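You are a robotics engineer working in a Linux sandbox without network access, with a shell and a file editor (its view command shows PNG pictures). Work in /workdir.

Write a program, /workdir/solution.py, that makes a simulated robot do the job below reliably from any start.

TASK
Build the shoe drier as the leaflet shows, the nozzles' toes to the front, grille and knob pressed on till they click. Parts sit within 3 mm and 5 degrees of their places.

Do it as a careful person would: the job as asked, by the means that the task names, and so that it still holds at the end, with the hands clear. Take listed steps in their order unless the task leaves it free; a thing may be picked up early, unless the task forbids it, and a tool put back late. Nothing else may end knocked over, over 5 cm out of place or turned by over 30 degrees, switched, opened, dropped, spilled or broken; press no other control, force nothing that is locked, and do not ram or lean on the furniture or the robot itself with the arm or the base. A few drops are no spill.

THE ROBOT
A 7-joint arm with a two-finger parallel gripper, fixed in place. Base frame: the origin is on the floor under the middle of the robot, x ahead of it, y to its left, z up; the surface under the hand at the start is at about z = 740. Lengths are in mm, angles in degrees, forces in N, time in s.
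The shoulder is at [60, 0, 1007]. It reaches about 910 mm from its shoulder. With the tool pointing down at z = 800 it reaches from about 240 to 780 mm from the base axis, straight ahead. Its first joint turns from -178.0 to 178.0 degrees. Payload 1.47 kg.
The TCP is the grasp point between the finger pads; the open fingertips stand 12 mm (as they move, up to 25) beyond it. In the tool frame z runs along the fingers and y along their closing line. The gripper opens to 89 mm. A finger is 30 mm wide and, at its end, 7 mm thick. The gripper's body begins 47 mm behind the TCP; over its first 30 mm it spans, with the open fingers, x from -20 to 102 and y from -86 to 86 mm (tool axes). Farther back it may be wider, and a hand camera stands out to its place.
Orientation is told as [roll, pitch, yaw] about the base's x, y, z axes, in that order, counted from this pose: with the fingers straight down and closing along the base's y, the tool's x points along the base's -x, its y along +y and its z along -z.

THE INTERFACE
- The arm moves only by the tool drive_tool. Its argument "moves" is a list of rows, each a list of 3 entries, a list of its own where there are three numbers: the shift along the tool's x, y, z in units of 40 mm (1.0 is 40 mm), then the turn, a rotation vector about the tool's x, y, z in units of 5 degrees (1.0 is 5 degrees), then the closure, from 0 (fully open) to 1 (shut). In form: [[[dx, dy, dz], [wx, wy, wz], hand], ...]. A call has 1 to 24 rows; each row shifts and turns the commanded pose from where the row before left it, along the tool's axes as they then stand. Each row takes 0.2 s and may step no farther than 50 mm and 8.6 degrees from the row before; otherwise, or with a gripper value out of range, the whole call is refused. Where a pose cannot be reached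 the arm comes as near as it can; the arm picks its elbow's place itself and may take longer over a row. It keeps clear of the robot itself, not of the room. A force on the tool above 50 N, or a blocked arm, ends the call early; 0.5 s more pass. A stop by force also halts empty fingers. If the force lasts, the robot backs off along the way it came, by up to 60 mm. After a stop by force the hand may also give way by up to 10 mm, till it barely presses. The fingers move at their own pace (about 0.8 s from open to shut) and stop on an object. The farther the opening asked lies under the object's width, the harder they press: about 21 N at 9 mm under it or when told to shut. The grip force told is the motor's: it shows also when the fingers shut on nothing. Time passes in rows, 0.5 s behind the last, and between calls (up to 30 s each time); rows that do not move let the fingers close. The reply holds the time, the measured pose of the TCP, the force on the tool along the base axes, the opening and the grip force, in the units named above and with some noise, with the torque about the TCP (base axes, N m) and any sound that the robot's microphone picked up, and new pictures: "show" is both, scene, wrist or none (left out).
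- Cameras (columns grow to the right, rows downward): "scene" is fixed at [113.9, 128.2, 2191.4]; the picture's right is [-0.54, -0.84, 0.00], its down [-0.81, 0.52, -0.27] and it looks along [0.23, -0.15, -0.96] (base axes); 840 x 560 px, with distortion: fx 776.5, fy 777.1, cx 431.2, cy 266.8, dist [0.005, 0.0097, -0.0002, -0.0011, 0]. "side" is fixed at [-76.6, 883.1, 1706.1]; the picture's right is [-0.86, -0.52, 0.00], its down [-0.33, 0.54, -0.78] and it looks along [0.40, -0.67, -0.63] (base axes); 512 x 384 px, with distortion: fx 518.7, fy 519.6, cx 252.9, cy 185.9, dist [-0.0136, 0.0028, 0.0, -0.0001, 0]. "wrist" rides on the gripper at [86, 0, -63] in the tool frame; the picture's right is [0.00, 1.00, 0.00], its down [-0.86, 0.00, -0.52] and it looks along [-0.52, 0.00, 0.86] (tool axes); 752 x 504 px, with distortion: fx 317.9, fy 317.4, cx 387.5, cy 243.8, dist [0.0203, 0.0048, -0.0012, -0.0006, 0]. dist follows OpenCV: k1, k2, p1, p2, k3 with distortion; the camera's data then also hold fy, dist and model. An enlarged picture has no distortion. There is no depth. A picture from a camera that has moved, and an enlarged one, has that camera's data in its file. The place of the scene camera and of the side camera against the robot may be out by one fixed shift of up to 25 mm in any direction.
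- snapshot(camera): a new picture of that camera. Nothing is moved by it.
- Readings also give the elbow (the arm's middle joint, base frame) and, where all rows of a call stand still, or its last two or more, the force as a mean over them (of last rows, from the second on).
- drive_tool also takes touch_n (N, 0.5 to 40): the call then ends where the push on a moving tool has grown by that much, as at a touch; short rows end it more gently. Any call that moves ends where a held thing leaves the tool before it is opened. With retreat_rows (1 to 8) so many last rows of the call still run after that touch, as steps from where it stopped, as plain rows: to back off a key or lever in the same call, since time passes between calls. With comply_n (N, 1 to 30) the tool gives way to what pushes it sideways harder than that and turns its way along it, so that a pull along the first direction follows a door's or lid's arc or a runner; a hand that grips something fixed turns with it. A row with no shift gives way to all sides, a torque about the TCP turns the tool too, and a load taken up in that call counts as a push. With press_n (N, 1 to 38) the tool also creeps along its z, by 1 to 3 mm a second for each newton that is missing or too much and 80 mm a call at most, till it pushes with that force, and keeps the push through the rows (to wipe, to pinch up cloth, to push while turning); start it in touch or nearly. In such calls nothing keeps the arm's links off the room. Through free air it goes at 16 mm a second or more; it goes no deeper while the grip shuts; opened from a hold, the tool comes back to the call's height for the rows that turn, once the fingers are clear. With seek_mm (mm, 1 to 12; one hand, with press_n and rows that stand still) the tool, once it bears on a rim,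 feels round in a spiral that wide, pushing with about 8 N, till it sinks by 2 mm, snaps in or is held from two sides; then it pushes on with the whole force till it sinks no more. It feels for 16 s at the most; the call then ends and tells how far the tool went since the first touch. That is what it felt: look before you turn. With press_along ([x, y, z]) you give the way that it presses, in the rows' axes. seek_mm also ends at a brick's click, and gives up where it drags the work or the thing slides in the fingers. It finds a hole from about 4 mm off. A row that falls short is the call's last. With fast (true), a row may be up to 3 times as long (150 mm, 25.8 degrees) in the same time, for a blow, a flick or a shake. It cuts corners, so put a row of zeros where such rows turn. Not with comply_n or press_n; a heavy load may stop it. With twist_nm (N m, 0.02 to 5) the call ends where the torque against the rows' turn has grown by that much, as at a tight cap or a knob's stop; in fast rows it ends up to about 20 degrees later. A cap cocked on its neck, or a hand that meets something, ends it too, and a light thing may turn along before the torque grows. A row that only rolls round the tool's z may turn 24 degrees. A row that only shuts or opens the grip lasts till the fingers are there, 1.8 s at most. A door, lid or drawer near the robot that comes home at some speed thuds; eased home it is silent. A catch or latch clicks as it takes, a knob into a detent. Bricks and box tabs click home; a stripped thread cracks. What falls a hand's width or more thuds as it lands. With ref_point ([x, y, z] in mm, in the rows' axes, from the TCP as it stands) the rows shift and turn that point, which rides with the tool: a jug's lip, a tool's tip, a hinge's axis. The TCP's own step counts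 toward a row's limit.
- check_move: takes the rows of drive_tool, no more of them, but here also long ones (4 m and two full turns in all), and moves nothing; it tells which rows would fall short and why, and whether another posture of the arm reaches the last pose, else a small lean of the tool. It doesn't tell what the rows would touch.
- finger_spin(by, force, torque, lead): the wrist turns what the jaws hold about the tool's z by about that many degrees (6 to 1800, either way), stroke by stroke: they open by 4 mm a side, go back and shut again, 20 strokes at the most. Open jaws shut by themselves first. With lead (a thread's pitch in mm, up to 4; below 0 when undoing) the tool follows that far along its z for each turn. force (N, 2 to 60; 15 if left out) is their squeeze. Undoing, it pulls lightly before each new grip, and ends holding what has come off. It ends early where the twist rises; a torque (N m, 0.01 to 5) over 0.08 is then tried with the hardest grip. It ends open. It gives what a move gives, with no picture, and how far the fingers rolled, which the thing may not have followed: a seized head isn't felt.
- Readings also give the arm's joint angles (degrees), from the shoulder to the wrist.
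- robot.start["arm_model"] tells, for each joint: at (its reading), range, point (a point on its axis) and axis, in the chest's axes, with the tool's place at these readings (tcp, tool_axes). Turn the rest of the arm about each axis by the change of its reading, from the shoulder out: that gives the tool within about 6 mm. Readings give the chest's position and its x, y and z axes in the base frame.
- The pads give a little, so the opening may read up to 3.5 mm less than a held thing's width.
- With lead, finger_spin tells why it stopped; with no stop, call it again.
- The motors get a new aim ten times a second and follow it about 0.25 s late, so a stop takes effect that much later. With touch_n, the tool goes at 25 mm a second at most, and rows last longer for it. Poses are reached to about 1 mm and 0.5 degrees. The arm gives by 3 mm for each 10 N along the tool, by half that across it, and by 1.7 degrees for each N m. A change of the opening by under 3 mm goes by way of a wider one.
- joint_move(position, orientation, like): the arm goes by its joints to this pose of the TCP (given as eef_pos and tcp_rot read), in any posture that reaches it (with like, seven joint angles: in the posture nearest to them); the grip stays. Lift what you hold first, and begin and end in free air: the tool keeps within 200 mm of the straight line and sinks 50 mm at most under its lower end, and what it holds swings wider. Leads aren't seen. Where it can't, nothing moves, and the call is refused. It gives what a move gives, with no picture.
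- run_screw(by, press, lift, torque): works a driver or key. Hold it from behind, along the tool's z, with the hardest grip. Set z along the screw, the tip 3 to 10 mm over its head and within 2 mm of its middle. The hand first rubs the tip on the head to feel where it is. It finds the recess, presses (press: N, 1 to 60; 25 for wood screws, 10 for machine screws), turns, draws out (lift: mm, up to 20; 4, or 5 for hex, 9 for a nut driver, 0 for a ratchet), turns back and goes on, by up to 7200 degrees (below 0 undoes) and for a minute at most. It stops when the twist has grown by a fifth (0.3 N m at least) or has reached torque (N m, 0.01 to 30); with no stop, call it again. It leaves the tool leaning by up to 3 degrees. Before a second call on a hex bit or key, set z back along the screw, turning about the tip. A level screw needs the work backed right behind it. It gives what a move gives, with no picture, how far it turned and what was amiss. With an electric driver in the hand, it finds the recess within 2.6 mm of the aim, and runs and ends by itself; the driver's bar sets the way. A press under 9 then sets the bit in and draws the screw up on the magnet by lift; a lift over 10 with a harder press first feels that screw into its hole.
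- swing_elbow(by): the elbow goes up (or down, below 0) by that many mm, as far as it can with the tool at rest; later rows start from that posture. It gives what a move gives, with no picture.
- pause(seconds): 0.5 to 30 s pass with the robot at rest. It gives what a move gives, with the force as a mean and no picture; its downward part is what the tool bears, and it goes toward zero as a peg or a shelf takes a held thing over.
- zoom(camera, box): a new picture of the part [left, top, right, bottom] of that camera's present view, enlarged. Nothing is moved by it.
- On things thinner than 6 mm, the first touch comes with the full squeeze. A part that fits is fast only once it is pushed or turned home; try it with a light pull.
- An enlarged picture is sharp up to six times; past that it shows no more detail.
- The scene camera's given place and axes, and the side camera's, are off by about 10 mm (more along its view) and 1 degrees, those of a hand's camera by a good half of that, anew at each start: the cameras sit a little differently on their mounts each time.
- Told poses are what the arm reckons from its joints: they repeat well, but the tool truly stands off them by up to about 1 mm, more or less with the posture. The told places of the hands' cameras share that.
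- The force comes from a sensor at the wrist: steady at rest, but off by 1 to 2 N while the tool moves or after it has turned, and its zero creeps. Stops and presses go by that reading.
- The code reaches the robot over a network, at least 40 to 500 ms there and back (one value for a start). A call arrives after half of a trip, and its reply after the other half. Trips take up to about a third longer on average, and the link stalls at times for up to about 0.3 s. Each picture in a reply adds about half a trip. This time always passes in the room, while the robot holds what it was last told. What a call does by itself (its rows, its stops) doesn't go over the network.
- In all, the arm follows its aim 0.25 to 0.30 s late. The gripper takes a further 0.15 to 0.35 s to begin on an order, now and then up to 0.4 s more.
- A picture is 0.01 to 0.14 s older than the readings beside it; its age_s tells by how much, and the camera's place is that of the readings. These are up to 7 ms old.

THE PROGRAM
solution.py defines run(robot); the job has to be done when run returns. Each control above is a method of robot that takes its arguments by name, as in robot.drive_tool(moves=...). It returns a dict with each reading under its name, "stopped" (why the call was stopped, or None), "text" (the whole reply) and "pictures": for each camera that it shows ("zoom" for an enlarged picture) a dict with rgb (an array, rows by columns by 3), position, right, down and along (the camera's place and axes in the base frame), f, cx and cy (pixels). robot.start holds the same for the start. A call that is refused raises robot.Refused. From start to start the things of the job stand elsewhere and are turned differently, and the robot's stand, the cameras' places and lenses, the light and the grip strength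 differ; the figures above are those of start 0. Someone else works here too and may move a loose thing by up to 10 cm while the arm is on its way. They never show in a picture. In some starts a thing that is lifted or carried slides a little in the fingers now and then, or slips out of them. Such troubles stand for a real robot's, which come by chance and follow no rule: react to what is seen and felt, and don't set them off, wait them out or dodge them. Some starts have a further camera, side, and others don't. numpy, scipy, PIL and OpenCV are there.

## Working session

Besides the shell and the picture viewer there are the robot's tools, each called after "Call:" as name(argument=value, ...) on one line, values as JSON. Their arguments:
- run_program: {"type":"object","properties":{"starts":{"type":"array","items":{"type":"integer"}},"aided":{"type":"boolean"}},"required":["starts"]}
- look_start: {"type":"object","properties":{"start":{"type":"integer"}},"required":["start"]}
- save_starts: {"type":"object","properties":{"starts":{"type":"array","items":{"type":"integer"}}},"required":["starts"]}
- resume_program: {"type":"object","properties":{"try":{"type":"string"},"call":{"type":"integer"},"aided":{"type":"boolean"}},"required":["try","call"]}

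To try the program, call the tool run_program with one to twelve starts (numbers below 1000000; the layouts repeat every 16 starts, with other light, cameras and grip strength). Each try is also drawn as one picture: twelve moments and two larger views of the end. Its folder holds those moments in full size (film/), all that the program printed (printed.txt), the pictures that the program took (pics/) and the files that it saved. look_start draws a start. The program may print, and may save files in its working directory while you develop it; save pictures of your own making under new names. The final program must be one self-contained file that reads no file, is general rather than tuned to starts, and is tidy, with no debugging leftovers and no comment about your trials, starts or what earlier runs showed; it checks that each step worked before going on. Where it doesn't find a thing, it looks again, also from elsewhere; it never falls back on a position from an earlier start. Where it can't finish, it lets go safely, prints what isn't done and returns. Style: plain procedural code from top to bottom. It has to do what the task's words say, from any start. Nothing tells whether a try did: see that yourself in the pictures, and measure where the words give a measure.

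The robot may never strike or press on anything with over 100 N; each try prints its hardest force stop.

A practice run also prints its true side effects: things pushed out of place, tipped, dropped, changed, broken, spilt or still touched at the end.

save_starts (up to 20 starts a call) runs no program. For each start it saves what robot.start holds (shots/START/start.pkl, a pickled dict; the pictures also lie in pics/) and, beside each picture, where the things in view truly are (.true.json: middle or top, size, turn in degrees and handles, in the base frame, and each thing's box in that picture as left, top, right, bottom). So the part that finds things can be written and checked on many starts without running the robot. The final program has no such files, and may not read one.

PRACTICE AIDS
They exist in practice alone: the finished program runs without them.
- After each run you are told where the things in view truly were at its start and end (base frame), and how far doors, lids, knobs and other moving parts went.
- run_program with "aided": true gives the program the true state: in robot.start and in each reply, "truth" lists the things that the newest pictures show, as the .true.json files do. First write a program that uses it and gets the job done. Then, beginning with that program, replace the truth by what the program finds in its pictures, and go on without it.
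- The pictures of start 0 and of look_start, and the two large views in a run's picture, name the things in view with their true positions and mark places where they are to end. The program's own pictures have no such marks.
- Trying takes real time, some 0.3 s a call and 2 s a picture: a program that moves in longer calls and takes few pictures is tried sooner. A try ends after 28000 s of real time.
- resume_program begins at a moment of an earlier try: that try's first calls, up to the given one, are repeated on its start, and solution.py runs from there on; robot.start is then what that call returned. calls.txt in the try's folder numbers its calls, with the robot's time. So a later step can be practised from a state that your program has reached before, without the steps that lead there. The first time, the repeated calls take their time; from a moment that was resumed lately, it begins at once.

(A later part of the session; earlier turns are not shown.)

```bash
cd /workdir; cat src/d_sight.py src/e_find.py
```

```text
# ---------------------------------------------------------------- pictures

BINS = 12

# Ranges of hue, saturation and brightness.
COLOURS = {
    "knob": ((-15, 10), (0.35, 1), (0.08, 2)),
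    "cartridge": ((100, 170), (0.22, 1), (0.04, 2)),
    "riser": ((34, 55), (0.55, 1), (0.08, 2)),
    "collar": ((208, 235), (0.3, 1), (0.08, 2)),
    "filter": ((5, 27), (0.1, 1), (0.25, 2)),
    "air tube": ((0, 360), (0, 0.22), (0.05, 0.62)),
    "grille": ((0, 360), (0, 0.3), (0, 0.3)),
    "nozzle": ((0, 360), (0, 0.3), (0, 0.3)),
    "leaflet": ((0, 360), (0, 0.18), (0.4, 2)),
}


def project(view, points):
    """Pixels of points; those behind the camera fall far outside the picture."""
    q = local(view, points)
    return view["centre"] + view["f"] * q[..., :2] / np.maximum(q[..., 2:], 1)


def in_picture(view, pixels, border=3):
    return ((pixels >= border) & (pixels < np.array(view["image"].shape[1::-1]) - 1 - border)).all(-1)


def pixel_index(view, pixels):
    rows, columns = view["image"].shape[:2]
    return (np.clip(pixels[..., 1] + 0.5, 0, rows - 1).astype(int),
            np.clip(pixels[..., 0] + 0.5, 0, columns - 1).astype(int))


def take_view(cell, point=None, radius=None):
    """A picture from the hand: all that it sees, or enlarged round a point."""
    lens = cell["robot"].start["pictures"]["wrist"]
    size = np.array(lens["rgb"].shape[1::-1])
    middle, half = size / 2, size / 2
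    if point is not None:
        q = apply(inv(cell["tool"] @ CAMERA), point)
        half = size * np.clip(lens["f"] * radius / max(q[2], 1) / size[1], 0.1, 0.5)
        middle = np.clip([lens["cx"], lens["cy"]] + lens["f"] * q[:2] / max(q[2], 1), half, size - half)
    box = np.round([*(middle - half), *(middle + half)]).astype(int).tolist()
    picture = cell["robot"].zoom(camera="wrist", box=box)["pictures"]["zoom"]
    view = as_view(cell, picture, cell["reply"]["width"])
    # The tool's readings are kept in step with the places told for its camera.
    tool = view["told"] @ inv(CAMERA)
    cell["bias"] += 0.2 * (tool - cell["tool"])[:3, 3]
    cell["tool"] = tool
    return view


def colour_masks(image):
    hsv, masks = cv2.cvtColor(image / 255, cv2.COLOR_RGB2HSV), {}
    for kind, ranges in COLOURS.items():
        low, high = np.float32(ranges).T
        above = hsv - low
        above[..., 0] %= 360
        masks[kind] = cv2.inRange(above, np.zeros(3), np.float64(high - low)) > 0
    return masks


def as_view(cell, picture, width):
    told = shift(*picture["position"])
    told[:3, :3] = Rotation.from_matrix(
        np.transpose([picture["right"], picture["down"], picture["along"]])).as_matrix()
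    image = cv2.GaussianBlur(np.float32(picture["rgb"] / cell["white"]), (0, 0), 0.8)
    slopes = np.array([cv2.Sobel(image, -1, *order) / 8 for order in ((1, 0), (0, 1))])
    slopes = np.take_along_axis(slopes, norm(slopes, axis=0).argmax(-1)[None, ..., None], -1)[..., 0]
    # The least slope that counts as an edge grows with the grain and the brightness.
    faint = 2.5 * np.percentile(norm(slopes, axis=0), 35) + 0.008 * image.max(-1) + 0.15
    across, down = np.clip(100 * slopes / faint, -20000, 20000).astype(np.int16)
    edge = cv2.Canny(across, down, 100, 180, L2gradient=True) > 0
    facing = np.arctan2(slopes[1], slopes[0]) / np.pi * BINS
    # For each direction, the distance to the nearest edge that faces it, in quarter pixels.
    gaps = []
    for i in range(BINS):
        alike = edge & (np.abs((facing - i + BINS / 2) % BINS - BINS / 2) < 1.3)
        gaps.append(np.minimum(4 * cv2.distanceTransform(np.uint8(~alike), cv2.DIST_L2, 3), 255))
    return {"told": told, "pose": told @ cell["mount"], "f": picture["f"],
            "centre": np.array([picture["cx"], picture["cy"]]) - 0.5,
            "image": image, "faint": faint, "gaps": np.uint8(gaps), "colours": colour_masks(image),
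            "fingers": placed(told @ inv(CAMERA), finger_solids(width))}


def viewpoint(cell, target, eye):
    """A tool pose that puts the camera at or near the eye, looking at the target; or None."""
    easy = 430 * unit(target * (1, 1, 0)) + (0, 0, max(eye[2], cell["bench"][2, 3] + 380))
    outline = skin(finger_solids(FULL_WIDTH) + body_solids(), 20)
    solids = obstacles(cell)
    for share in np.linspace(0, 1, 6):
        at = eye + share * (easy - eye)
        poses = [shift(*at) @ swing(-UP, target - at) @ turn("z", roll) @ POINTING_DOWN @ inv(CAMERA)
                 for roll in range(0, 360, 15)]
        joints, reached = postures(cell, poses)
        reached &= distance(solids, swept(poses, outline), 50).min(1) > 40
        reached &= distance(solids, arm_balls(cell, joints), 100).min(1) > 80
        effort = norm(spin_of(inv(cell["tool"]) @ poses), axis=1) + 0.6 * np.abs(joints[:, 6])
        if reached.any():
            return poses[np.where(reached, effort, np.inf).argmin()]
    return None


def look(cell, target, eye, radius=None):
    """Go and look at the target. Gives a list: the view, if the camera got there."""
    pose = viewpoint(cell, target, eye)
    if pose is None or not travel(cell, pose):
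        return []
    return [take_view(cell, target if radius else None, radius)]


# ---------------------------------------------------------------- fitting shapes to pictures

SKINS = {kind: np.vstack([skin(solids, 9), (0, 0, 0)]) for kind, solids in SHAPES.items()}
HEIGHTS = {kind: points[:, 2].max() for kind, points in SKINS.items()}


def middle_of(kind, pose):
    return apply(pose, (0, 0, HEIGHTS[kind] / 2))


def nudged(pose, pivot, change):
    """The pose after a shift and a turn (six numbers) in the pivot's frame."""
    return pivot @ shift(*change[:3]) @ spin(change[3:]) @ inv(pivot) @ pose


def pixel_rates(view, points, pivot):
    """How the points' pixels move with each of the six numbers of a nudge."""
    axes = pivot[:3, :3].T[:, None]
    moves = np.concatenate([np.broadcast_to(axes, (3, len(points), 3)),
                            np.radians(np.cross(axes, points - pivot[:3, 3]))])
    return (project(view, points + 0.01 * moves) - project(view, points)) / 0.01


def visible_edges(kind, pose, view, others=()):
    """Points on the edges that the view should show, with their pixels and normals."""
    solids, eye = placed(pose, SHAPES[kind]), view["pose"][:3, 3]
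    blurred = kind in ("filter", "cartridge") and pixels_per_mm(view, pose[:3, 3]) < 1.4
    edges = [apply(pose, np.concatenate(MARKS[kind]))] if kind in MARKS and not blurred else []
    for body in solids if kind != "base" else []:
        # Creases where two solids of a part meet hardly show.
        own = edges_of(body, eye)
        edges.append(own[distance([other for other in solids if other is not body], own[:, 0], 4) > 3.5])
    edges = np.concatenate(edges)
    pixels = project(view, edges)
    keep = in_picture(view, pixels[:, 0]) & ~hidden([*solids, *others], edges[:, 0], eye)
    normals = unit(pixels[keep, 1] - pixels[keep, 0]) @ [[0, 1], [-1, 0]]
    return edges[keep, 0], pixels[keep, 0], normals


def in_the_way(kind, pose, view, others):
    """The fingers and other solids that come near the line of sight to a part."""
    sight = np.linspace(middle_of(kind, pose), view["pose"][:3, 3], 30)
    size = norm(np.ptp(SKINS[kind], axis=0)) / 2 + 10
    return [body for body in view["fingers"] + list(others) if distance([body], sight, size).min() < size]


def edge_gaps(view, pixels, normals):
    """Distance in pixels to the nearest edge that runs the same way."""
    facing = np.round(heading(normals) / 180 * BINS).astype(int) % BINS
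    return view["gaps"][(facing, *pixel_index(view, pixels))] / np.float32(4)


def edge_offsets(view, pixels, normals, reach):
    """How far along each normal the likeliest edge lies, and how clear it is (0: there is none)."""
    steps = np.arange(-np.ceil(reach) - 1, np.ceil(reach) + 1.1, 0.5)
    profile = 0
    for aside in (-1.2, 0, 1.2):
        at = pixels + aside * normals @ [[0, 1], [-1, 0]]
        at = np.float32(at[:, None] + steps[:, None] * normals[:, None])
        profile += cv2.remap(view["image"], at, None, cv2.INTER_CUBIC, borderMode=cv2.BORDER_REPLICATE) / 3
    slope = np.abs(profile[:, 2:] - profile[:, :-2]).max(-1) / view["faint"][pixel_index(view, pixels)][:, None]
    before, peak, after, steps = slope[:, :-2], slope[:, 1:-1], slope[:, 2:], steps[2:-2]
    clear = ((peak >= before) & (peak > after) & (peak > 1)) * peak / (peak + 5)
    best = np.arange(len(pixels)), (clear * np.exp(-(steps / reach) ** 2)).argmax(1)
    fine = 0.25 * (before - after)[best] / np.minimum((before - 2 * peak + after)[best], -1e-6)
    return np.where(clear[best] > 0, steps[best[1]] + fine, 0), clear[best]


def pixels_per_mm(view, point):
    return view["f"] / max(local(view, point)[2], 1)


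def search(kind, pose, views, spread, axes=np.eye(4), others=()):
    """The pose, within about `spread` along and about the axes, whose edges lie best on the pictures'."""
    spread, draws = np.array(spread, float), np.random.default_rng(0)
    blockers = [in_the_way(kind, pose, view, others) for view in views]
    for scale in (1, 0.7, 0.45, 0.3, 0.18, 0.1):
        pivot = moved_to(axes, middle_of(kind, pose))
        changes = draws.normal(size=(400, 6)) * spread * scale * draws.uniform(0.2, 1, (400, 1))
        changes[0] = 0
        scores = np.zeros(len(changes))
        for view, solids in zip(views, blockers):
            points, pixels, normals = visible_edges(kind, pose, view, solids)
            gaps = edge_gaps(view, pixels + np.tensordot(changes, pixel_rates(view, points, pivot), 1), normals)
            slack = max(0.4 * spread[:3].max() * scale * pixels_per_mm(view, pivot[:3, 3]), 1)
            scores += (1 / (1 + (gaps / slack) ** 2)).sum(1)
        pose = nudged(pose, pivot, changes[scores.argmax()])
    return pose


def refine(kind, pose, views, spread, axes=np.eye(4), others=(), reaches=(3, 2, 1.5)):
    """Settle the pose on the nearest edges, to a fraction of a pixel."""
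    blockers = [in_the_way(kind, pose, view, others) for view in views]
    stiffness, total = 1 / np.maximum(spread, 1e-4) ** 2, np.zeros(6)
    for reach in reaches:
        pivot = moved_to(axes, middle_of(kind, pose))
        rows = [np.zeros((0, 8))]
        for view, solids in zip(views, blockers):
            points, pixels, normals = visible_edges(kind, pose, view, solids)
            if len(points):
                rates = (pixel_rates(view, points, pivot) * normals).sum(-1).T
                rows.append(np.column_stack([rates, *edge_offsets(view, pixels, normals, reach)]))
        rows = np.concatenate(rows)
        rates, offsets, change = rows[:, :6], rows[:, 6], np.zeros(6)
        for _ in range(6):
            weighed = rates.T * rows[:, 7] / (1 + (3 * (offsets - rates @ change) / reach) ** 2) ** 1.5
            change = np.linalg.solve(weighed @ rates + np.diag(stiffness), weighed @ offsets - stiffness * total)
        pose, total = nudged(pose, pivot, change), total + change
    return pose


def edge_match(kind, pose, views, others=()):
    """The share of the expected edge points that the views do show, and how many were expected."""
    hits = [np.zeros(0)]
    for view in views:
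        _, pixels, normals = visible_edges(kind, pose, view, in_the_way(kind, pose, view, others))
        slack = max(1.2, 0.7 * pixels_per_mm(view, middle_of(kind, pose)))
        hits.append(edge_gaps(view, pixels, normals) <= slack)
    hits = np.concatenate(hits)
    return hits.sum() / max(len(hits), 1), len(hits)


# ---------------------------------------------------------------- the base and the camera's mount

SPIGOT_TOPS = 821


def spot_base(view, level):
    """The base's pose from its six dark openings, with the spigots' tops near that level; or None."""
    xs = np.arange(-600, 600, 3)
    plane = grid(xs + view["pose"][0, 3], xs + view["pose"][1, 3], [level])[:, :, 0]
    flat = cv2.remap(view["image"].min(-1), np.float32(project(view, plane)), None, cv2.INTER_LINEAR)
    ring = np.abs(norm(grid(range(-7, 8), range(-7, 8)), axis=-1) - 6.5) < 0.5
    around, inside = cv2.erode(flat, np.uint8(ring)), cv2.blur(flat, (3, 3))
    holes = cv2.blur(cv2.dilate(np.maximum(around - inside, 0) / (around + 30), np.ones((4, 4))), (3, 3))
    best = 0, None
    for yaw in range(0, 360, 2):
        offsets = np.round(apply(turn("z", yaw), [(*at, 0) for at in SPIGOTS + SOCKETS])[:, :2] / 3)
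        score = sum(np.roll(holes, -offset.astype(int), (0, 1)) for offset in offsets)
        if score.max() > best[0]:
            best = score.max(), shift(*plane.reshape(-1, 3)[score.argmax()] - 71 * UP) @ turn("z", yaw)
    return base_in(view, best[1], (5, 5, 12, 0, 0, 2)) if best[0] > 0.8 else None


def base_in(view, pose, spread):
    for scale in (1, 0.3):
        pose = search("base", pose, [view], np.multiply(spread, scale))
    pose = refine("base", pose, [view], (5, 5, 5, 1, 1, 2), reaches=(4, 3, 2, 1.5))
    share, count = edge_match("base", pose, [view])
    return pose if share > 0.7 and count > 110 else None


def find_base(cell):
    """Look down from over the bench, in one direction after another, till the base shows."""
    facing = heading(cell["tool"][:3, 3])
    for aside in (0, -35, 35, -70, 70):
        angle = float(wrapped(facing + aside))
        pose = turn("z", angle) @ shift(450, 0, 1130) @ turn("z", 180) @ POINTING_DOWN @ turn("y", 25)
        rpy = Rotation.from_matrix((pose @ POINTING_DOWN)[:3, :3]).as_euler("xyz", degrees=True)
        try:
            note(cell, cell["robot"].joint_move(position=pose[:3, 3].tolist(), orientation=rpy.tolist(),
                                                like=postures(cell, [pose])[0][0].tolist()))
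        except cell["robot"].Refused:
            continue
        base = spot_base(take_view(cell), SPIGOT_TOPS)
        if base is not None:
            cell["base"] = cell["bench"] = shift(*base[:3, 3]) @ turn("z", heading(base[:3, 0]))
            return True
    return False


def calibrate(cell):
    """Find the camera's true mount, the colour of the light and the base's exact pose together."""
    target, sightings = apply(cell["base"], (0, 0, 60)), []
    facing = heading(target) + 180
    for yaw, tilt, away in ((0, 31, 330), (60, 5, 300), (120, -5, 310), (0, -5, 270), (-60, 25, 350), (-120, -5, 310)):
        camera = turn("z", facing + yaw) @ POINTING_DOWN @ turn("y", tilt) @ CAMERA
        pose = moved_to(camera, target - away * camera[:3, 2]) @ inv(CAMERA)
        if travel(cell, raised(cell, pose, 0)[0]):
            view = take_view(cell, target, 150)
            seen = spot_base(view, cell["base"][2, 3] + 71)
            if seen is not None:
                sightings.append((view, seen))
    if len(sightings) < 4:
        return False
    marks = np.concatenate(MARKS["base"])[::6, 0]

    def unpack(values):
        return shift(*values[:3]) @ spin(values[3:6]), cell["base"] @ shift(*values[6:9]) @ turn("z", values[9])

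    def misses(values):
        mount, base = unpack(values)
        return np.ravel([project(dict(view, pose=view["told"] @ mount), apply(base, marks))
                         - project(view, apply(seen, marks)) for view, seen in sightings])

    result = least_squares(misses, np.zeros(10), loss="soft_l1", f_scale=0.5)
    if np.median(np.abs(result.fun)) > 0.8:
        return False
    cell["mount"], cell["base"] = unpack(result.x)
    cell["bench"] = cell["base"]
    lid = grid(np.linspace(-8, 8, 3), np.linspace(-120, 120, 25), [45]).reshape(-1, 3)
    shades = np.concatenate([view["image"][pixel_index(view, project(view, apply(seen, lid)))]
                             for view, seen in sightings]) * cell["white"]
    shades = shades[shades.max(1) <= max(235, np.percentile(shades.max(1), 15))]
    cell["white"] = np.median(shades / shades.mean(1, keepdims=True), axis=0)
    return True


def bench_views(cell, aside, height):
    """Views of the whole bench, each taken that far aside from what it shows."""
    stops = [(-150, y) for y in (-420, -210, 0, 210, 420)] + [(50, y) for y in (380, 210, 0, -210, -420)]
    return [view for x, y in stops
            for view in look(cell, *apply(cell["bench"], [(0.7 * x, y, 0), (x, y + aside, height)]))]


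def views_round(cell, point, spread, height, radius=None):
    return [view for angle in (180, 70, -70)
            for view in look(cell, point, point + apply(turn("z", heading(point) + angle), (spread, 0, height)), radius)]


def new_cell(robot):
    chest = shift(*robot.start["chest position"])
    chest[:3, :3] = Rotation.from_matrix(np.transpose(robot.start["chest axes"])).as_matrix()
    cell = {"robot": robot, "arm": robot.start["arm_model"], "chest": chest, "width": FULL_WIDTH,
            "bias": np.zeros(3), "mount": np.eye(4), "white": np.ones(3),
            "leaflet": shift(150, 0, -10) @ turn("y", -58), "parts": [], "held": None, "failed": [], "clicked": False}
    note(cell, robot.start)
    return cell


# ---------------------------------------------------------------- finding the loose parts

KIT = {"knob": 1, "cartridge": 2, "riser": 2, "collar": 4, "filter": 1, "air tube": 4, "grille": 1, "nozzle": 4}

# The least turn about its z after which a part looks the same; the others are round.
PERIODS = {"filter": 180, "grille": 180, "nozzle": 360}
TWO_ENDED = ("collar", "air tube")


def coloured(kind, view, pixels):
    return view["colours"][kind][pixel_index(view, pixels)]


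def colour_match(kind, pose, views, others=()):
    points, hits = apply(pose, SKINS[kind]), [np.zeros(0)]
    for view in views:
        pixels = project(view, points)
        keep = in_picture(view, pixels) & ~hidden(in_the_way(kind, pose, view, others), points, view["pose"][:3, 3])
        hits.append(coloured(kind, view, pixels[keep]))
    hits = np.concatenate(hits)
    return hits.sum() / max(len(hits), 1)


def likeness(kind, pose, views, others=()):
    """How well the views bear out a part at this pose, from 0 to 1."""
    share, count = edge_match(kind, pose, views, others)
    return share * min(count / 30, 1) * min(colour_match(kind, pose, views, others) / 0.55, 1)


def attitudes(kind, upright, step):
    """The ways in which a part rests on a level surface, with its middle over the origin."""
    tilts = [turn("x", 90)] + [turn("x", 180)] * (kind not in (*TWO_ENDED, "cartridge"))
    if kind in PERIODS:
        tilts = [turn("x", 90), turn("x", -90)] if kind == "nozzle" else tilts + [turn("y", 90)]
    poses = []
    for tilt in [np.eye(4)] if upright else tilts:
        pose = tilt @ shift(0, 0, -HEIGHTS[kind] / 2)
        pose = shift(0, 0, -apply(pose, SKINS[kind])[:, 2].min()) @ pose
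        period = PERIODS.get(kind, 1) if abs(tilt[2, 2]) > 0.5 else 180 if kind in TWO_ENDED else 360
        poses += [turn("z", yaw) @ pose for yaw in range(0, period, step)]
    return poses


def on_ground(cell, spots):
    """The points of the table, the mat or the base's lid at these places on the bench."""
    points = apply(cell["bench"], np.insert(spots, 2, -10, axis=-1))
    for frame, body in ((cell["bench"], MAT), (cell["base"], SHAPES["base"][0])):
        body, = placed(frame, [body])
        over = (np.abs(local(body, points)) < body["half"])[..., :2].all(-1)
        points[over, 2] = body["pose"][2, 3] + body["half"][2]
    return points


def best_views(views, point, others, count):
    """The nearest views in which the space round the point is in sight."""
    probes = point + np.array([[0, 0, 20], [25, 0, 20], [-25, 0, 20], [0, 25, 20], [0, -25, 20], [0, 0, 70]])
    costs = []
    for view in views:
        eye = view["pose"][:3, 3]
        seen = in_picture(view, project(view, probes)) & ~hidden(view["fingers"] + others, probes, eye)
        costs.append(norm(eye - point) + 600 * (1 - seen.mean()) if seen.mean() > 0.4 else np.inf)
    return [views[i] for i in np.argsort(costs)[:count] if np.isfinite(costs[i])]


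def tiles_in(cell, views):
    """The bench in squares: for each, points on the ground and the views that show it best."""
    tiles, square = [], grid(*[np.arange(-22, 23, 4)] * 2).reshape(-1, 2)
    for spot in grid(range(-235, 250, 48), range(-552, 553, 48)).reshape(-1, 2):
        points = on_ground(cell, spot + square)
        seen = best_views(views, points.mean(0), placed(cell["base"], SHAPES["base"][:1]), 3)
        if len(seen) > 1:
            tiles.append((points, seen))
    return tiles


def guesses(kind, poses, tiles):
    """For each tile that shows the part's colour, the likeliest place of one of the resting poses."""
    found = []
    for points, views in tiles:
        middle, best = points.mean(0), (0, None)
        for pose in poses:
            sample = apply(pose, SKINS[kind][::len(SKINS[kind]) // 16])
            tint = np.mean([coloured(kind, view, project(view, points[:, None] + sample)) for view in views], (0, 2))
            if tint.max() < 0.2:
                break
            places, scores = points[tint > 0.4], []
            if len(places):
                for view in views:
                    edges, _, normals = visible_edges(kind, shift(*middle) @ pose, view)
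                    gaps = edge_gaps(view, project(view, places[:, None] - middle + edges), normals)
                    scores.append(1 / (1 + (gaps / (2.5 * pixels_per_mm(view, middle))) ** 2))
                scores = np.hstack(scores + [np.zeros((len(places), 5))]).mean(1) * np.minimum(tint[tint > 0.4] + 0.3, 1)
                best = max(best, (scores.max(), shift(*places[scores.argmax()]) @ pose), key=lambda pair: pair[0])
        if best[0] > 0.4:
            found.append(best)
    return sorted(found, key=lambda pair: -pair[0])


def fitted(kind, pose, views, others, reach=3):
    """The best fit near a resting pose, with its likeness: level, or leaning if that is clearly better."""
    best = -1, pose
    for lean in (0, 14, 10):
        spread = reach, reach, 0.3 * lean, lean, lean, 8
        fit = refine(kind, search(kind, best[1], views, spread, others=others), views, spread, others=others)
        score = likeness(kind, fit, views, others) - 0.06 * (lean > 0) - 0.06 * (fit[2, 2] < -0.5)
        if score > best[0]:
            best = score, fit
        if best[0] > 0.8:
            break
    return best


def overlaps(cell, kind, pose):
    """Whether a part at this pose would share its room with something known."""
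    filled = [dict(body, bore=0) for part in cell["parts"] for body in placed(part["pose"], SHAPES[part["kind"]])]
    points = apply(pose, SKINS[kind])
    behind = placed(cell["bench"] @ cell["leaflet"], [block((0, 305), (-205, 205), (-200, 0))])
    return ((distance(filled, points, 5) < 1) | (distance(obstacles(cell) + behind, points, 5) < -4)).mean() > 0.12


def missing(cell, kind):
    return KIT[kind] - sum(part["kind"] == kind for part in cell["parts"])


def find_parts(cell, views):
    """Add the parts that are not known yet, as far as the views show them."""
    tiles, fits = tiles_in(cell, views), {kind: [] for kind in KIT}
    for upright, enough in ((True, 0.68), (False, 0.5)):
        for kind in KIT:
            if not missing(cell, kind):
                continue
            others, tried = obstacles(cell), []
            for _, pose in guesses(kind, attitudes(kind, upright, 15), tiles):
                middle = middle_of(kind, pose)
                if len(tried) < missing(cell, kind) + 4 and not overlaps(cell, kind, pose) \
                        and all(norm(middle - other) > 12 for other in tried):
                    tried.append(middle)
                    fits[kind].append(fitted(kind, pose, best_views(views, middle, [], 4), others))
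            for score, pose in sorted(fits[kind], key=lambda pair: -pair[0]):
                ok = score > enough and missing(cell, kind) and not overlaps(cell, kind, pose)
                trace("fit", kind, upright, round(score, 2), bool(ok), overlaps(cell, kind, pose), middle_of(kind, pose), pose[:3, 2])
                if score > enough and missing(cell, kind) and not overlaps(cell, kind, pose):
                    cell["parts"].append({"kind": kind, "pose": pose, "place": None})


def find_leaflet(cell, views):
    """Fit the leaflet behind the mat: pale just inside its outline and not just outside."""
    inside = [(8, y, 0) for y in range(-200, 201, 40)] + [(x, y, 0) for x in range(10, 100, 20) for y in (-205, 205)]
    outside = np.array(inside) + [(-12, 0, 0) if x == 8 else (0, 10 * np.sign(y), 0) for x, y, _ in inside]
    poses = np.array([shift(x, y, -10) @ lean for lean in [turn("yz", (-58, yaw)) for yaw in range(-8, 9)]
                      for x in range(135, 190, 4) for y in range(-160, 161, 4)])
    points, scores = swept(cell["bench"] @ poses, np.vstack([inside, outside])), 0
    for view in views:
        pixels = project(view, points)
        scores += (coloured("leaflet", view, pixels) & in_picture(view, pixels)) @ np.repeat([1, -1], len(inside))
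    cell["leaflet"] = poses[scores.argmax()]
```

```bash
cd /workdir; cat src/f_plan.py dev/tail.py
```

```text
# ---------------------------------------------------------------- choosing grasps

MARGIN = 12     # the fingers open this much wider than the part
LIFT = 60       # length of the straight way to and from a grasp
CELL, EXTENT = 2, np.array([[-420, -760], [520, 760]])

# How high over a part's foot the fingers' lowest corner may be, the better one first.
FINGER_HEIGHTS = {"filter": (7.5, 4), "grille": (6, 10), "cartridge": (19, 26), "knob": (3.5, 6),
                  "collar": (3, 5.5), "air tube": (55, 40), "riser": (36, 22), "nozzle": (20, 25)}

# A nozzle on its side is held from heel to toe, or by the toe alone: frame, width and depth.
SIDE_HOLDS = (HEAD @ shift(0, 0, -2), 76, 8), (HEAD @ shift(22, 0, 0) @ turn("y", 90), 26, 10)


def pinch(width, pitch, beyond):
    """A tool pose with the origin between the pads, whose corners go no more than `beyond` past it along x."""
    short = max(12 * np.sin(np.radians(abs(pitch))) + 15.5 * np.cos(np.radians(pitch)) - beyond, 0)
    return (POINTING_DOWN @ shift(-np.sign(pitch) * short, 0, 0) @ turn("y", pitch)
            @ shift(0, 0, 12 - fingertip(width)))


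def grasps_of(kind):
    """Tool poses in a part's frame. Those of one family hold the part alike."""
    period, sizes, rows = PERIODS.get(kind, 15), np.ptp(skin(SHAPES[kind], 1), axis=0).round(), []
    yaws = range(0, 360, 90 if kind in PERIODS else period)
    pitches = [0] + [side * pitch for pitch in (12, 24, 35, 45, 55, 70, 90) for side in (-1, 1)]
    for yaw, pitch, rank, over in itertools.product(yaws, pitches, (0, 1), (False, True)):
        width = sizes[0] if yaw % 180 else sizes[1]
        height = (FINGER_HEIGHTS[kind][rank] + 12 * np.cos(np.radians(pitch))
                  + 15.5 * np.sin(np.radians(abs(pitch))))
        frame = shift(0, 0, HEIGHTS[kind] - height if over else height)
        # With a steep pitch the fingers stay short of a long part's far side, on which it may be lying.
        beyond = min(10, width / 2 - 3) if abs(pitch) > 30 and sizes[2] > 40 else 30
        flaw = rank + (width > sizes[:2].min()) + abs(pitch) / 45
        if kind == "nozzle":
            if over:
                continue
            # The pads bear on both neck and head, best with the camera at the heel, where it sees the plug.
            frame, width, beyond = SIDE_HOLDS[rank] if yaw % 180 else (shift(-9, 0, 0) @ frame, 36, 30)
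            flaw += 2 * (yaw != 0)
        rows.append((frame @ turn("zx", (yaw, 180 * over)) @ pinch(width, pitch, beyond), width,
                     (yaw % period, pitch, rank, over and kind not in TWO_ENDED), flaw))
    poses, widths, families, flaws = map(np.array, zip(*rows))
    return {"poses": poses, "widths": widths, "flaws": flaws,
            "families": np.unique(families, axis=0, return_inverse=True)[1].ravel()}


GRASPS = {kind: grasps_of(kind) for kind in KIT}


def squared(kind, pose):
    """The pose of a round part, turned about its axis till its y is level."""
    if kind in PERIODS:
        return pose
    return pose @ turn("z", heading(pose[2, :3] + 0.03 * pose[0, :3]))


def backed(tools, length):
    """Tool poses drawn back upward, along the pads."""
    tools = np.array(tools)
    tools[..., :3, 3] += length * unit(UP - tools[..., 2:3, 1] * tools[..., :3, 1])
    return tools


def skyline(cell, but):
    """Maps of the height of all that is on the bench, widened by 4, 6, 10 and 16 mm."""
    floor = grid(*[range(low, high, CELL) for low, high in EXTENT.T], [-20])[:, :, 0]
    heights = np.full(floor.shape[:2], -10, np.float32)
    for body in placed(inv(cell["bench"]), obstacles(cell, but)):
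        middle, extent = body["pose"][:2, 3] - EXTENT[0], np.abs(body["pose"][:2, :3]) @ body["half"]
        window = tuple(slice(max(int(low / CELL), 0), max(int(high / CELL) + 2, 0))
                       for low, high in zip(middle - extent, middle + extent))
        first, last = crossing(body, floor[window], floor[window] + 1000 * UP)
        heights[window] = np.maximum(heights[window], np.where(last > first, 1000 * last - 20, -10))
    return [cv2.dilate(heights, cv2.getStructuringElement(cv2.MORPH_ELLIPSE, (size, size)))
            for size in (5, 7, 11, 17)]


def efforts(cell, maps, tools, widths):
    """What each tool pose costs in lean, twist and closeness to things; infinite where it won't do."""
    lean = np.degrees(np.arccos(np.clip(-tools[:, 2, 2], -1, 1)))
    cost = np.full(len(tools), np.inf)
    for width in set(widths):
        index = np.flatnonzero((widths == width) & (lean < 60) & (np.abs(tools[:, 2, 1]) < 0.4))
        if not len(index):
            continue
        joints, free = postures(cell, tools[index])
        free &= postures(cell, backed(tools[index], LIFT))[1]
        free &= distance(obstacles(cell), arm_balls(cell, joints), 70).min(1) > 60
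        shut, wide = finger_solids(width), finger_solids(min(width + MARGIN, FULL_WIDTH))
        tips, rest = skin(shut[::5] + wide[::5], 5), skin(wide[1:5] + wide[6:] + body_solids(), 9)
        closeness = np.zeros(len(index))
        for points, clearance, least in ((tips, 1.2, 0), (rest, 5, 1)):
            points = np.hstack([swept(inv(cell["bench"]) @ backed(tools[index], back), points)
                                for back in (0, LIFT / 2)])
            i, j = np.moveaxis(np.clip((points[..., :2] - EXTENT[0]) / CELL + 0.5, 0,
                                       np.array(maps[0].shape) - 1).astype(int), -1, 0)
            hits = [(points[..., 2] - clearance < heights[i, j]).any(1) for heights in maps[least:]]
            free &= ~hits[0]
            closeness += np.sum(hits, 0)
        strain = (joints[:, 6] / 110) ** 2 + (joints[:, 4] / 60) ** 2 + (lean[index] / 35) ** 2
        cost[index] = np.where(free, strain + 0.7 * closeness, np.inf)
    return cost


def grasp_efforts(cell, maps, kind, pose):
    grasps = GRASPS[kind]
    return efforts(cell, maps, squared(kind, pose) @ grasps["poses"], grasps["widths"]) + grasps["flaws"] / 2


def transfer(kind, here, there):
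    """For each grasp, the cost of taking a part with it at one pose and leaving it at another."""
    families = GRASPS[kind]["families"]
    least = np.full(families.max() + 1, np.inf)
    np.minimum.at(least, families, there)
    return here + least[families]


def free_spots(cell, part):
    """A few roomy places on the mat, within easy reach."""
    points = apply(cell["bench"], grid(range(-160, 61, 10), range(-360, 361, 10), [10]).reshape(-1, 3))
    room = distance([body for body in obstacles(cell, [part]) if body["pose"][2, 3] > cell["bench"][2, 3]], points, 110)
    merit, spots = np.where(room > 45, room - 0.15 * np.abs(norm(points[:, :2], axis=1) - 560), -np.inf), []
    while len(spots) < 3 and np.isfinite(merit.max()):
        spots.append(points[merit.argmax()] - 10 * UP)
        merit[norm(points - spots[-1], axis=1) < 120] = -np.inf
    return spots


def way_stations(cell, part, upright):
    """Poses in which the part can be set down for a while."""
    kind, others = part["kind"], obstacles(cell, [part])
    poses = [shift(*spot) @ turn("z", heading(spot)) @ pose
             for spot in free_spots(cell, part) for pose in attitudes(kind, upright, 45)]
    return [pose for pose in poses if distance(others, apply(pose, SKINS[kind]) + 12 * UP, 15).min() > 10]


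def plan(cell, part, goal, stops, but=()):
    """The cost, the first grasp and the first resting pose of the best way to the goal, by so many stops at most."""
    kind, maps = part["kind"], skyline(cell, [part, *but])
    here = grasp_efforts(cell, maps, kind, part["pose"])
    for tool in cell["failed"]:
        apart = inv(tool) @ squared(kind, part["pose"]) @ GRASPS[kind]["poses"]
        here += 2 * (norm(apart[:, :3, 3], axis=1) < 25) * (norm(spin_of(apart), axis=1) < 35)
    poses = [goal]
    if stops and np.isfinite(here.min()):
        poses += way_stations(cell, part, True) + (way_stations(cell, part, False) if stops > 1 else [])
    there = [grasp_efforts(cell, maps, kind, pose) for pose in poses]
    to_go = [0] + [np.inf] * (len(poses) - 1)
    for _ in range(stops):
        onward = np.min([cost + rest for cost, rest in zip(there, to_go)], axis=0)
        to_go = [0] + [transfer(kind, cost, onward).min() + 3 for cost in there[1:]]
    costs = np.array([transfer(kind, here, cost) + rest for cost, rest in zip(there, to_go)])
    station, grasp = np.unravel_index(costs.argmin(), costs.shape)
    return {"cost": costs.min(), "part": part, "grasp": grasp, "station": poses[station] if station else None}


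def best_plan(cell, parts, goal):
    """The best way to bring one of the parts to the goal; if none is free, a way to clear a neighbour off it."""
    for stops in (0, 1, 2):
        plans = [way for way in (plan(cell, part, goal, stops) for part in parts) if np.isfinite(way["cost"])]
        if plans:
            # A tube that lies needs the arm low, so it goes before the drier has grown.
            return min(plans, key=lambda way: (way["part"]["kind"] != "air tube" or way["part"]["pose"][2, 2] > 0.5,
                                               way["cost"]))
    for count, part in itertools.product((1, 2, 3, 5), parts):
        neighbours = sorted((other for other in cell["parts"] if other is not part and other["place"] is None),
                            key=lambda other: norm(other["pose"][:3, 3] - part["pose"][:3, 3]))[:count]
        if neighbours and np.isfinite(plan(cell, part, goal, 2, neighbours)["cost"]):
            for upright in (True, False):
                for pose in way_stations(cell, neighbours[-1], upright):
                    if norm(pose[:3, 3] - part["pose"][:3, 3]) > 200:
                        way = plan(cell, neighbours[-1], pose, 0)
                        if np.isfinite(way["cost"]):
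                            return dict(way, station=pose)
    return None


# ---- development aids
import pickle as _pickle, time as _time
np.set_printoptions(precision=2, suppress=True, linewidth=200)
_S = {"n": 0, "calls": 0, "t": 0}
def _fmt(a):
    if isinstance(a, (float, np.floating)): return f"{a:.2f}"
    if isinstance(a, (list, tuple)): return "[" + " ".join(_fmt(x) for x in a) + "]"
    return str(a)
def trace(*a):
    s = f"{_S['calls']:3d} {_S['t']:6.1f} " + " ".join(_fmt(x) for x in a)
    open("log.txt", "a").write(s + "\n")
def shot(view, items, others=()):
    im = np.clip(view['image'][:, :, ::-1], 0, 255).astype(np.uint8).copy()
    for kind, pose in items:
        _, px, n = visible_edges(kind, pose, view, list(view['fingers']) + list(others))
        for p, g in zip(px, edge_gaps(view, px, n)):
            cv2.circle(im, tuple(np.round(p * 16).astype(int).tolist()), 16, (0, 255, 0) if g < 1.6 else (0, 0, 255), -1, cv2.LINE_AA, 4)
    _S["n"] += 1
    name = f"s{_S['n']:03d}.jpg"; cv2.imwrite(name, im)
    return name
class _Spy:
    def __init__(self, robot): self._r = robot; self.start = robot.start; self.Refused = robot.Refused
    def __getattr__(self, name):
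        f = getattr(self._r, name)
        def call(**k):
            r = f(**k); _S["calls"] += 1; _S["t"] = r.get("time", _S["t"])
            o = {a: b for a, b in k.items() if a != "moves"}
            open("replies.txt", "a").write(f"--- {_S['calls']} {name} rows={len(k.get('moves', []))} {o}\n{r['text']}\n")
            if r.get("stopped") and "as much as was asked" not in r["stopped"]: trace("STOPPED", r["stopped"])
            extra = [l for l in r["text"].splitlines() if "sound" in l.lower() or "heard" in l.lower()]
            if extra: trace("SOUND", extra)
            if name == "zoom" and "cell" in _S:
                _pickle.dump({a: b for a, b in _S["cell"].items() if a != "robot"}, open(f"c{_S['calls']:03d}.pkl", "wb"))
            return r
        return call
_run, _new_cell = run, new_cell
def new_cell(robot):
    _S["cell"] = _new_cell(robot); return _S["cell"]
def run(robot):
    _run(_Spy(robot)); trace("END cpu", _time.process_time())
```

```bash
cd /workdir; cat src/g_act.py
```

```text
# ---------------------------------------------------------------- keeping track of the parts

def forget(cell, part):
    cell["parts"] = [other for other in cell["parts"] if other is not part]


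def all_known(cell):
    return not any(missing(cell, kind) for kind in KIT)


def review(cell, views):
    """Forget the loose parts that the views should show and don't. True if all are still there."""
    count = len(cell["parts"])
    for part in cell["parts"]:
        kind, pose, others = part["kind"], part["pose"], obstacles(cell, [part])
        near = best_views(views, middle_of(kind, pose), others, 3)
        if part["place"] is None and edge_match(kind, pose, near, others)[1] > 45:
            if likeness(kind, pose, near, others) < 0.45 and fitted(kind, pose, near, others, 1.5)[0] < 0.42:
                trace("GONE", kind, pose[:3, 3], likeness(kind, pose, near, others), shot(near[0], [(kind, pose)], others))
                forget(cell, part)
    return len(cell["parts"]) == count


def survey(cell):
    """Look over the bench for the parts that are not known, from elsewhere if some don't show."""
    set_width(cell, FULL_WIDTH)
    views = []
    for aside, height in ((0, 380), (-100, 310), (100, 310)):
        views += bench_views(cell, aside, height)
        if not cell["parts"]:
            find_leaflet(cell, views)
        review(cell, views)
        find_parts(cell, views)
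        trace("SURVEY", len(views), {kind: missing(cell, kind) for kind in KIT if missing(cell, kind)})
        if all_known(cell):
            return


def look_round(cell, point):
    """Bring what is known up to date: round a point first, over the whole bench if need be."""
    set_width(cell, FULL_WIDTH)
    views = views_round(cell, point, 90, 330)
    review(cell, views)
    if not all_known(cell):
        find_parts(cell, views)
    trace("ROUND", len(views), {kind: missing(cell, kind) for kind in KIT if missing(cell, kind)})
    if not all_known(cell):
        survey(cell)


def unspun(kind, pose, like):
    """The pose of a round part, turned about its axis to be nearest to another."""
    return pose if kind in PERIODS else moved_to(swing(like[:3, 2], pose[:3, 2]) @ like, pose[:3, 3])


def twins(kind, pose):
    """The poses in which a part looks the same as in this one."""
    ends = [np.eye(4)] + [shift(0, 0, HEIGHTS[kind]) @ turn("x", 180)] * (kind in TWO_ENDED)
    return np.array([squared(kind, pose) @ end @ turn("z", yaw)
                     for end in ends for yaw in range(0, 360, PERIODS.get(kind, 15))])


def offset(part, goal):
    """How far a part is from a goal, in mm and in degrees."""
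    kind, pose = part["kind"], part["pose"]
    return (norm(middle_of(kind, pose) - middle_of(kind, goal)),
            min(norm(spin_of(inv(twin) @ unspun(kind, pose, twin))) for twin in twins(kind, goal)))


def see_part(cell, part):
    """Measure a part from where the hand is. If it isn't there, it is forgotten."""
    kind, pose = part["kind"], part["pose"]
    view = take_view(cell, middle_of(kind, pose), 75)
    score, seen = fitted(kind, pose, [view], obstacles(cell, [part]), 2)
    trace("see", kind, score, seen[:3, 3] - pose[:3, 3], angle_between(seen[:3, 2], pose[:3, 2]), shot(view, [(kind, seen)]))
    part["pose"] = unspun(kind, seen, pose)
    if score < 0.5:
        forget(cell, part)
    return score >= 0.5


# ---------------------------------------------------------------- taking a part

def holding(cell):
    return -6 < cell["reply"]["width"] - cell["span"] < 4


def let_go(cell):
    set_width(cell, max(cell["span"], cell["reply"]["width"]) + MARGIN)
    cell["held"] = None
    drive(cell, [backed(cell["tool"], LIFT)], step=15)


def pick(cell, part, index):
    """Look at the part from close by, take it and lift it. True if it is in the hand."""
    kind = part["kind"]
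    grasp, cell["span"] = GRASPS[kind]["poses"][index], GRASPS[kind]["widths"][index]
    part["pose"], cell["width"] = squared(kind, part["pose"]), min(cell["span"] + MARGIN, FULL_WIDTH)
    planned = part["pose"] @ grasp
    cell["failed"].append(planned)
    if not (travel(cell, backed(planned, LIFT)) and see_part(cell, part)):
        return False
    goal = part["pose"] @ grasp
    if norm((goal - planned)[:3, 3]) > 6 or norm(spin_of(inv(planned) @ goal)) > 10:
        return False
    drive(cell, [backed(goal, LIFT - 15)], step=15)
    if not drive(cell, [goal], step=5, touch_n=6) and norm((goal - cell["tool"])[:3, 3]) > 2:
        drive(cell, [backed(goal, LIFT)], step=15)
        return False
    set_width(cell, cell["span"] - 12)
    stand(cell, 2)
    miss = inv(cell["tool"]) @ goal
    trace("closed", cell["reply"]["width"], cell["span"], miss[:3, 3], spin_of(miss), cell["reply"]["force"], cell["reply"]["gripper_force"])
    cell["held"] = part
    cell["grip"] = shift(miss[0, 3], 0, miss[2, 3]) @ turn("y", spin_of(miss)[1]) @ inv(grasp)
    if holding(cell) and drive(cell, [backed(cell["tool"], LIFT)], step=12) and holding(cell):
        cell["failed"].pop()
        return True
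    let_go(cell)
    return False


def see_grip(cell):
    """Measure how the part sits between the pads. False if it doesn't show there."""
    kind, others, fits = cell["held"]["kind"], obstacles(cell), []
    view = take_view(cell, middle_of(kind, cell["tool"] @ cell["grip"]), 18 + norm(np.ptp(SKINS[kind], axis=0)) / 2)
    tool = cell["tool"]
    for slide, swivel in ((1.5, 0), (5, 0), (10, 0), (6, -20), (6, 20), (6, -45), (6, 45)):
        spread = slide, 0.6, slide, 0.5, 2 * slide, 0.5
        fit = search(kind, tool @ turn("y", swivel) @ cell["grip"], [view], spread, tool, others)
        fit = refine(kind, fit, [view], spread, tool, others, (4, 3, 2))
        fits.append((likeness(kind, fit, [view], others) - 0.008 * slide, fit))
        if len(fits) > 1 and max(score for score, _ in fits) > 0.8:
            break
    score, fit = max(fits, key=lambda pair: pair[0])
    trace("grip", kind, [f[0] for f in fits], (inv(tool) @ fit)[:3, 3] - cell["grip"][:3, 3], spin_of(inv(tool) @ fit @ inv(cell["grip"])), shot(view, [(kind, fit)]))
    if score > 0.45:
        cell["grip"] = unspun(kind, inv(tool) @ fit, cell["grip"])
    return score > 0.45


# ---------------------------------------------------------------- leaving a part

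# The opening with which the fingertips press on a part; they are shut for the others.
PRESS_WIDTHS = {"collar": 41, "air tube": 22, "riser": 22}


def see_seat(cell, place):
    """Where the seat is, as seen from the same place as the part that is to go there; or None."""
    view, held = take_view(cell), placed(cell["tool"] @ cell["grip"], SHAPES[cell["held"]["kind"]])
    seat, goal = SEATS[place], cell["base"] @ SEATS[place]["pose"]
    if seat["kind"] in ("riser", "nozzle"):
        mouth = goal[:3, 3] + seat["depth"] * UP
        under = min((part for part in cell["parts"] if part["place"] is not None),
                    key=lambda part: norm(apply(part["pose"], HEIGHTS[part["kind"]] * UP) - mouth))
        kind, pose, others = under["kind"], under["pose"], obstacles(cell, [under]) + held
        spread = 1.5, 1.5, 0.3, 0.1, 0.1, 0
    else:
        kind, pose, spread = "base", cell["base"], (1.5, 1.5, 0.7, 0.15, 0.15, 0.4)
        others = held + [body for part in cell["parts"] if part is not cell["held"]
                         for body in placed(part["pose"], SHAPES[part["kind"]])]
    seen = refine(kind, search(kind, pose, [view], spread, others=others), [view], spread, others=others)
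    share, count = edge_match(kind, seen, [view], others)
    trace("seat", kind, share, count, (seen @ inv(pose) @ goal - goal)[:3, 3], spin_of(seen @ inv(pose)), shot(view, [(kind, seen)], others))
    return seen @ inv(pose) @ goal if share > 0.5 and count > 20 else None


def best_tool(cell, goals):
    """The easiest tool pose that has the held part in one of the goal poses, or None."""
    maps, tools = skyline(cell, []), np.reshape(goals, (-1, 4, 4)) @ inv(cell["grip"])
    for allowance in (1, 3):
        cost = efforts(cell, maps, shift(0, 0, allowance) @ tools, np.full(len(tools), cell["span"]))
        if np.isfinite(cost).any():
            return tools[cost.argmin()]
    return None


def carry(cell, goals, height):
    """Bring the held part over one of the goal poses, and give that pose; or None."""
    for _ in range(3):
        tool = best_tool(cell, goals)
        if tool is None:
            trace("NO TOOL")
            return None
        goal, over = tool @ cell["grip"], shift(0, 0, height) @ tool
        change = inv(cell["tool"]) @ over
        near = norm(change[:3, 3]) < 40 and norm(spin_of(change)) < 25
        if not ((drive(cell, [over], step=15) if near else travel(cell, over)) and holding(cell) and see_grip(cell)):
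            return None
        slide = inv(tool) @ goal @ inv(cell["grip"])
        if norm(slide[:3, 3]) < 4 and norm(spin_of(slide)) < 5:
            return goal
    return None


def lower(cell, goal, depth):
    """Lower the held part to the goal till it bears. Gives how far above the goal it stopped."""
    tool = goal @ inv(cell["grip"])
    if drive(cell, [shift(0, 0, depth + 12) @ tool, shift(0, 0, depth + 3) @ tool], step=5, touch_n=8):
        drive(cell, [shift(0, 0, -3.5) @ tool], step=1.6, touch_n=6)
    trace("lowered", (cell["tool"] - tool)[:3, 3], cell["reply"]["force"], bool(cell["reply"]["stopped"]))
    return height_over(cell, goal)


def height_over(cell, goal):
    return (cell["tool"] @ cell["grip"] - goal)[2, 3]


def put_down(cell, goals):
    """Leave the held part on the mat in one of these poses. True if it is seen to rest there."""
    part, goal = cell["held"], carry(cell, goals, 35)
    if goal is None or lower(cell, goal, 3) > 6 or not holding(cell):
        return False
    part["pose"] = goal
    let_go(cell)
    return see_part(cell, part)


def press_home(cell, part, force):
    """Press on the top of a part, from the pose over it in which the hand is."""
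    kind, start = part["kind"], cell["tool"]
    set_width(cell, PRESS_WIDTHS.get(kind, 0))
    tips = apply(start, skin(finger_solids(cell["width"]), 5))
    top = apply(part["pose"], (-17, 0, 58)) if kind == "nozzle" else middle_of(kind, part["pose"]) + HEIGHTS[kind] / 2 * UP
    tool = shift(*(top - tips[tips[:, 2] < tips[:, 2].min() + 3].mean(0))) @ start
    if drive(cell, [shift(0, 0, 6) @ tool], step=5, touch_n=6):
        drive(cell, [shift(0, 0, -12) @ tool], step=1.2, touch_n=force)
    trace("pressed", (cell["tool"] - tool)[:3, 3], cell["reply"]["force"], bool(cell["reply"]["stopped"]))
    drive(cell, [shift(0, 0, 10) @ tool, start], step=8)
    set_width(cell, cell["span"] + MARGIN)


def insert(cell, place):
    """Guide the held part into its seat. Gives the seat's pose if the part went all the way in."""
    kind, depth = SEATS[place]["kind"], SEATS[place]["depth"]
    expected = cell["base"] @ SEATS[place]["pose"]
    for attempt in range(3):
        goal = carry(cell, twins(kind, expected), depth + 35)
        seen = None if goal is None else see_seat(cell, place)
        if seen is None:
            return None
        goal, cell["clicked"] = seen @ inv(expected) @ goal, False
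        if lower(cell, goal, depth) > 4 and attempt and holding(cell):
            stand(cell, 8, press_n=8, seek_mm=3, press_along=(-cell["tool"][2, :3]).tolist())
            trace("sought", height_over(cell, goal))
        if not holding(cell):
            return None
        if height_over(cell, goal) < (6 if kind in CLICKING else 3) or cell["clicked"]:
            return seen
        drive(cell, [shift(0, 0, depth + 35 - height_over(cell, goal)) @ cell["tool"]], step=8)
    return None


def fit_on(cell, place):
    """Put the held part on the drier. True if it is seen to sit there, and has clicked if it should."""
    part, goal = cell["held"], insert(cell, place)
    if goal is None:
        return False
    part["pose"] = goal
    let_go(cell)
    for force in (8, 14, 22, None):
        if not see_part(cell, part):
            return False
        gap, angle = offset(part, goal)
        trace("LEFT", place, gap, angle)
        if gap < 3 and angle < 4 and (cell["clicked"] or part["kind"] not in CLICKING):
            part.update(place=place, pose=goal)
            return True
        if gap > 10 or angle > 20 or not force:
            return False
        press_home(cell, part, force)
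        part["pose"] = goal


def free_hand(cell):
    """Set down whatever the hand still holds, and forget where that part was."""
    part = cell["held"]
    if part and holding(cell):
        drive(cell, [shift(0, 0, 15) @ cell["tool"]], step=10)
        for upright in (True, False):
            if cell["held"] and holding(cell):
                put_down(cell, [twins(part["kind"], pose) for pose in way_stations(cell, part, upright)])
    if cell["held"] and holding(cell):
        # How it sits in the fingers is not known, so the mat is found by touch.
        for spot in free_spots(cell, part):
            tool = moved_to(turn("z", heading(spot) + 180) @ POINTING_DOWN, spot + 20 * UP)
            if travel(cell, shift(0, 0, 110) @ tool):
                drive(cell, [tool], step=4, touch_n=4)
                break
    if cell["held"]:
        let_go(cell)
        forget(cell, part)


# ---------------------------------------------------------------- the job

def empty_seats(cell):
    return sorted(set(range(len(SEATS))) - {part["place"] for part in cell["parts"]})


def advance(cell, place):
    """Make one move toward filling a seat. True if the move came off."""
    kind, goal = SEATS[place]["kind"], cell["base"] @ SEATS[place]["pose"]
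    loose = [part for part in cell["parts"] if part["kind"] == kind and part["place"] is None]
    way = best_plan(cell, loose, goal)
    if way is None:
        trace("NO PLAN", place)
        for part in loose:
            forget(cell, part)
        look_round(cell, (loose[0]["pose"] if loose else goal)[:3, 3])
        return False
    part = way["part"]
    trace("PLAN", place, part["kind"], part["pose"][:3, 3], way["cost"], angle_between(GRASPS[part["kind"]]["poses"][way["grasp"]][:3, 2], -UP), way["station"] is not None)
    middle, cell["width"] = middle_of(part["kind"], part["pose"]), FULL_WIDTH
    done = review(cell, look(cell, middle, middle + 320 * UP)) and pick(cell, part, way["grasp"]) and see_grip(cell)
    if done:
        done = fit_on(cell, place) if way["station"] is None else put_down(cell, twins(part["kind"], way["station"]))
    if not done:
        trace("FAILED")
        free_hand(cell)
        look_round(cell, np.append(cell["tool"][:2, 3], cell["bench"][2, 3]))
    return done


def inspect(cell):
    """Look at the drier from three sides; a part that is off its seat counts as loose again."""
    set_width(cell, FULL_WIDTH)
    views = views_round(cell, apply(cell["base"], (0, 0, 110)), 170, 300, 190)
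    for part in cell["parts"]:
        kind, others = part["kind"], obstacles(cell, [part])
        if part["place"] is None:
            continue
        goal = cell["base"] @ SEATS[part["place"]]["pose"]
        if edge_match(kind, goal, views, others)[1] > 45:
            score, part["pose"] = fitted(kind, goal, views, others, 1.5)
            gap, angle = offset(part, goal)
            trace("INSPECT", part["place"], kind, score, gap, angle)
            if score < 0.4:
                forget(cell, part)
            elif gap > 3 or angle > 4.5:
                part["place"] = None
    trace("views", [shot(view, [(part["kind"], part["pose"]) for part in cell["parts"]], obstacles(cell)) for view in views])


def build(cell):
    """Fill the seats in the leaflet's order, for as long as that gets on."""
    moves = np.zeros(len(SEATS))
    survey(cell)
    while empty_seats(cell) and moves[empty_seats(cell)[0]] < 9:
        place = empty_seats(cell)[0]
        moves[place] += 1 if advance(cell, place) else 1.5
        if not empty_seats(cell):
            inspect(cell)


def run(robot):
    cell = new_cell(robot)
    if not any(find_base(cell) and calibrate(cell) for _ in range(2)):
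        print("Not done: the drier's base was not found, so nothing is built.")
        return
    try:
        build(cell)
    except robot.Refused as refusal:
        print("The robot refused a move:", refusal)
        free_hand(cell)
    drive(cell, [raised(cell, cell["tool"], cell["bench"][2, 3] + 330)[0]])
    left = [SEATS[place]["kind"] for place in empty_seats(cell)]
    print("Not done, still to be fitted: " + ", ".join(left) if left else "The shoe drier is built.")
```

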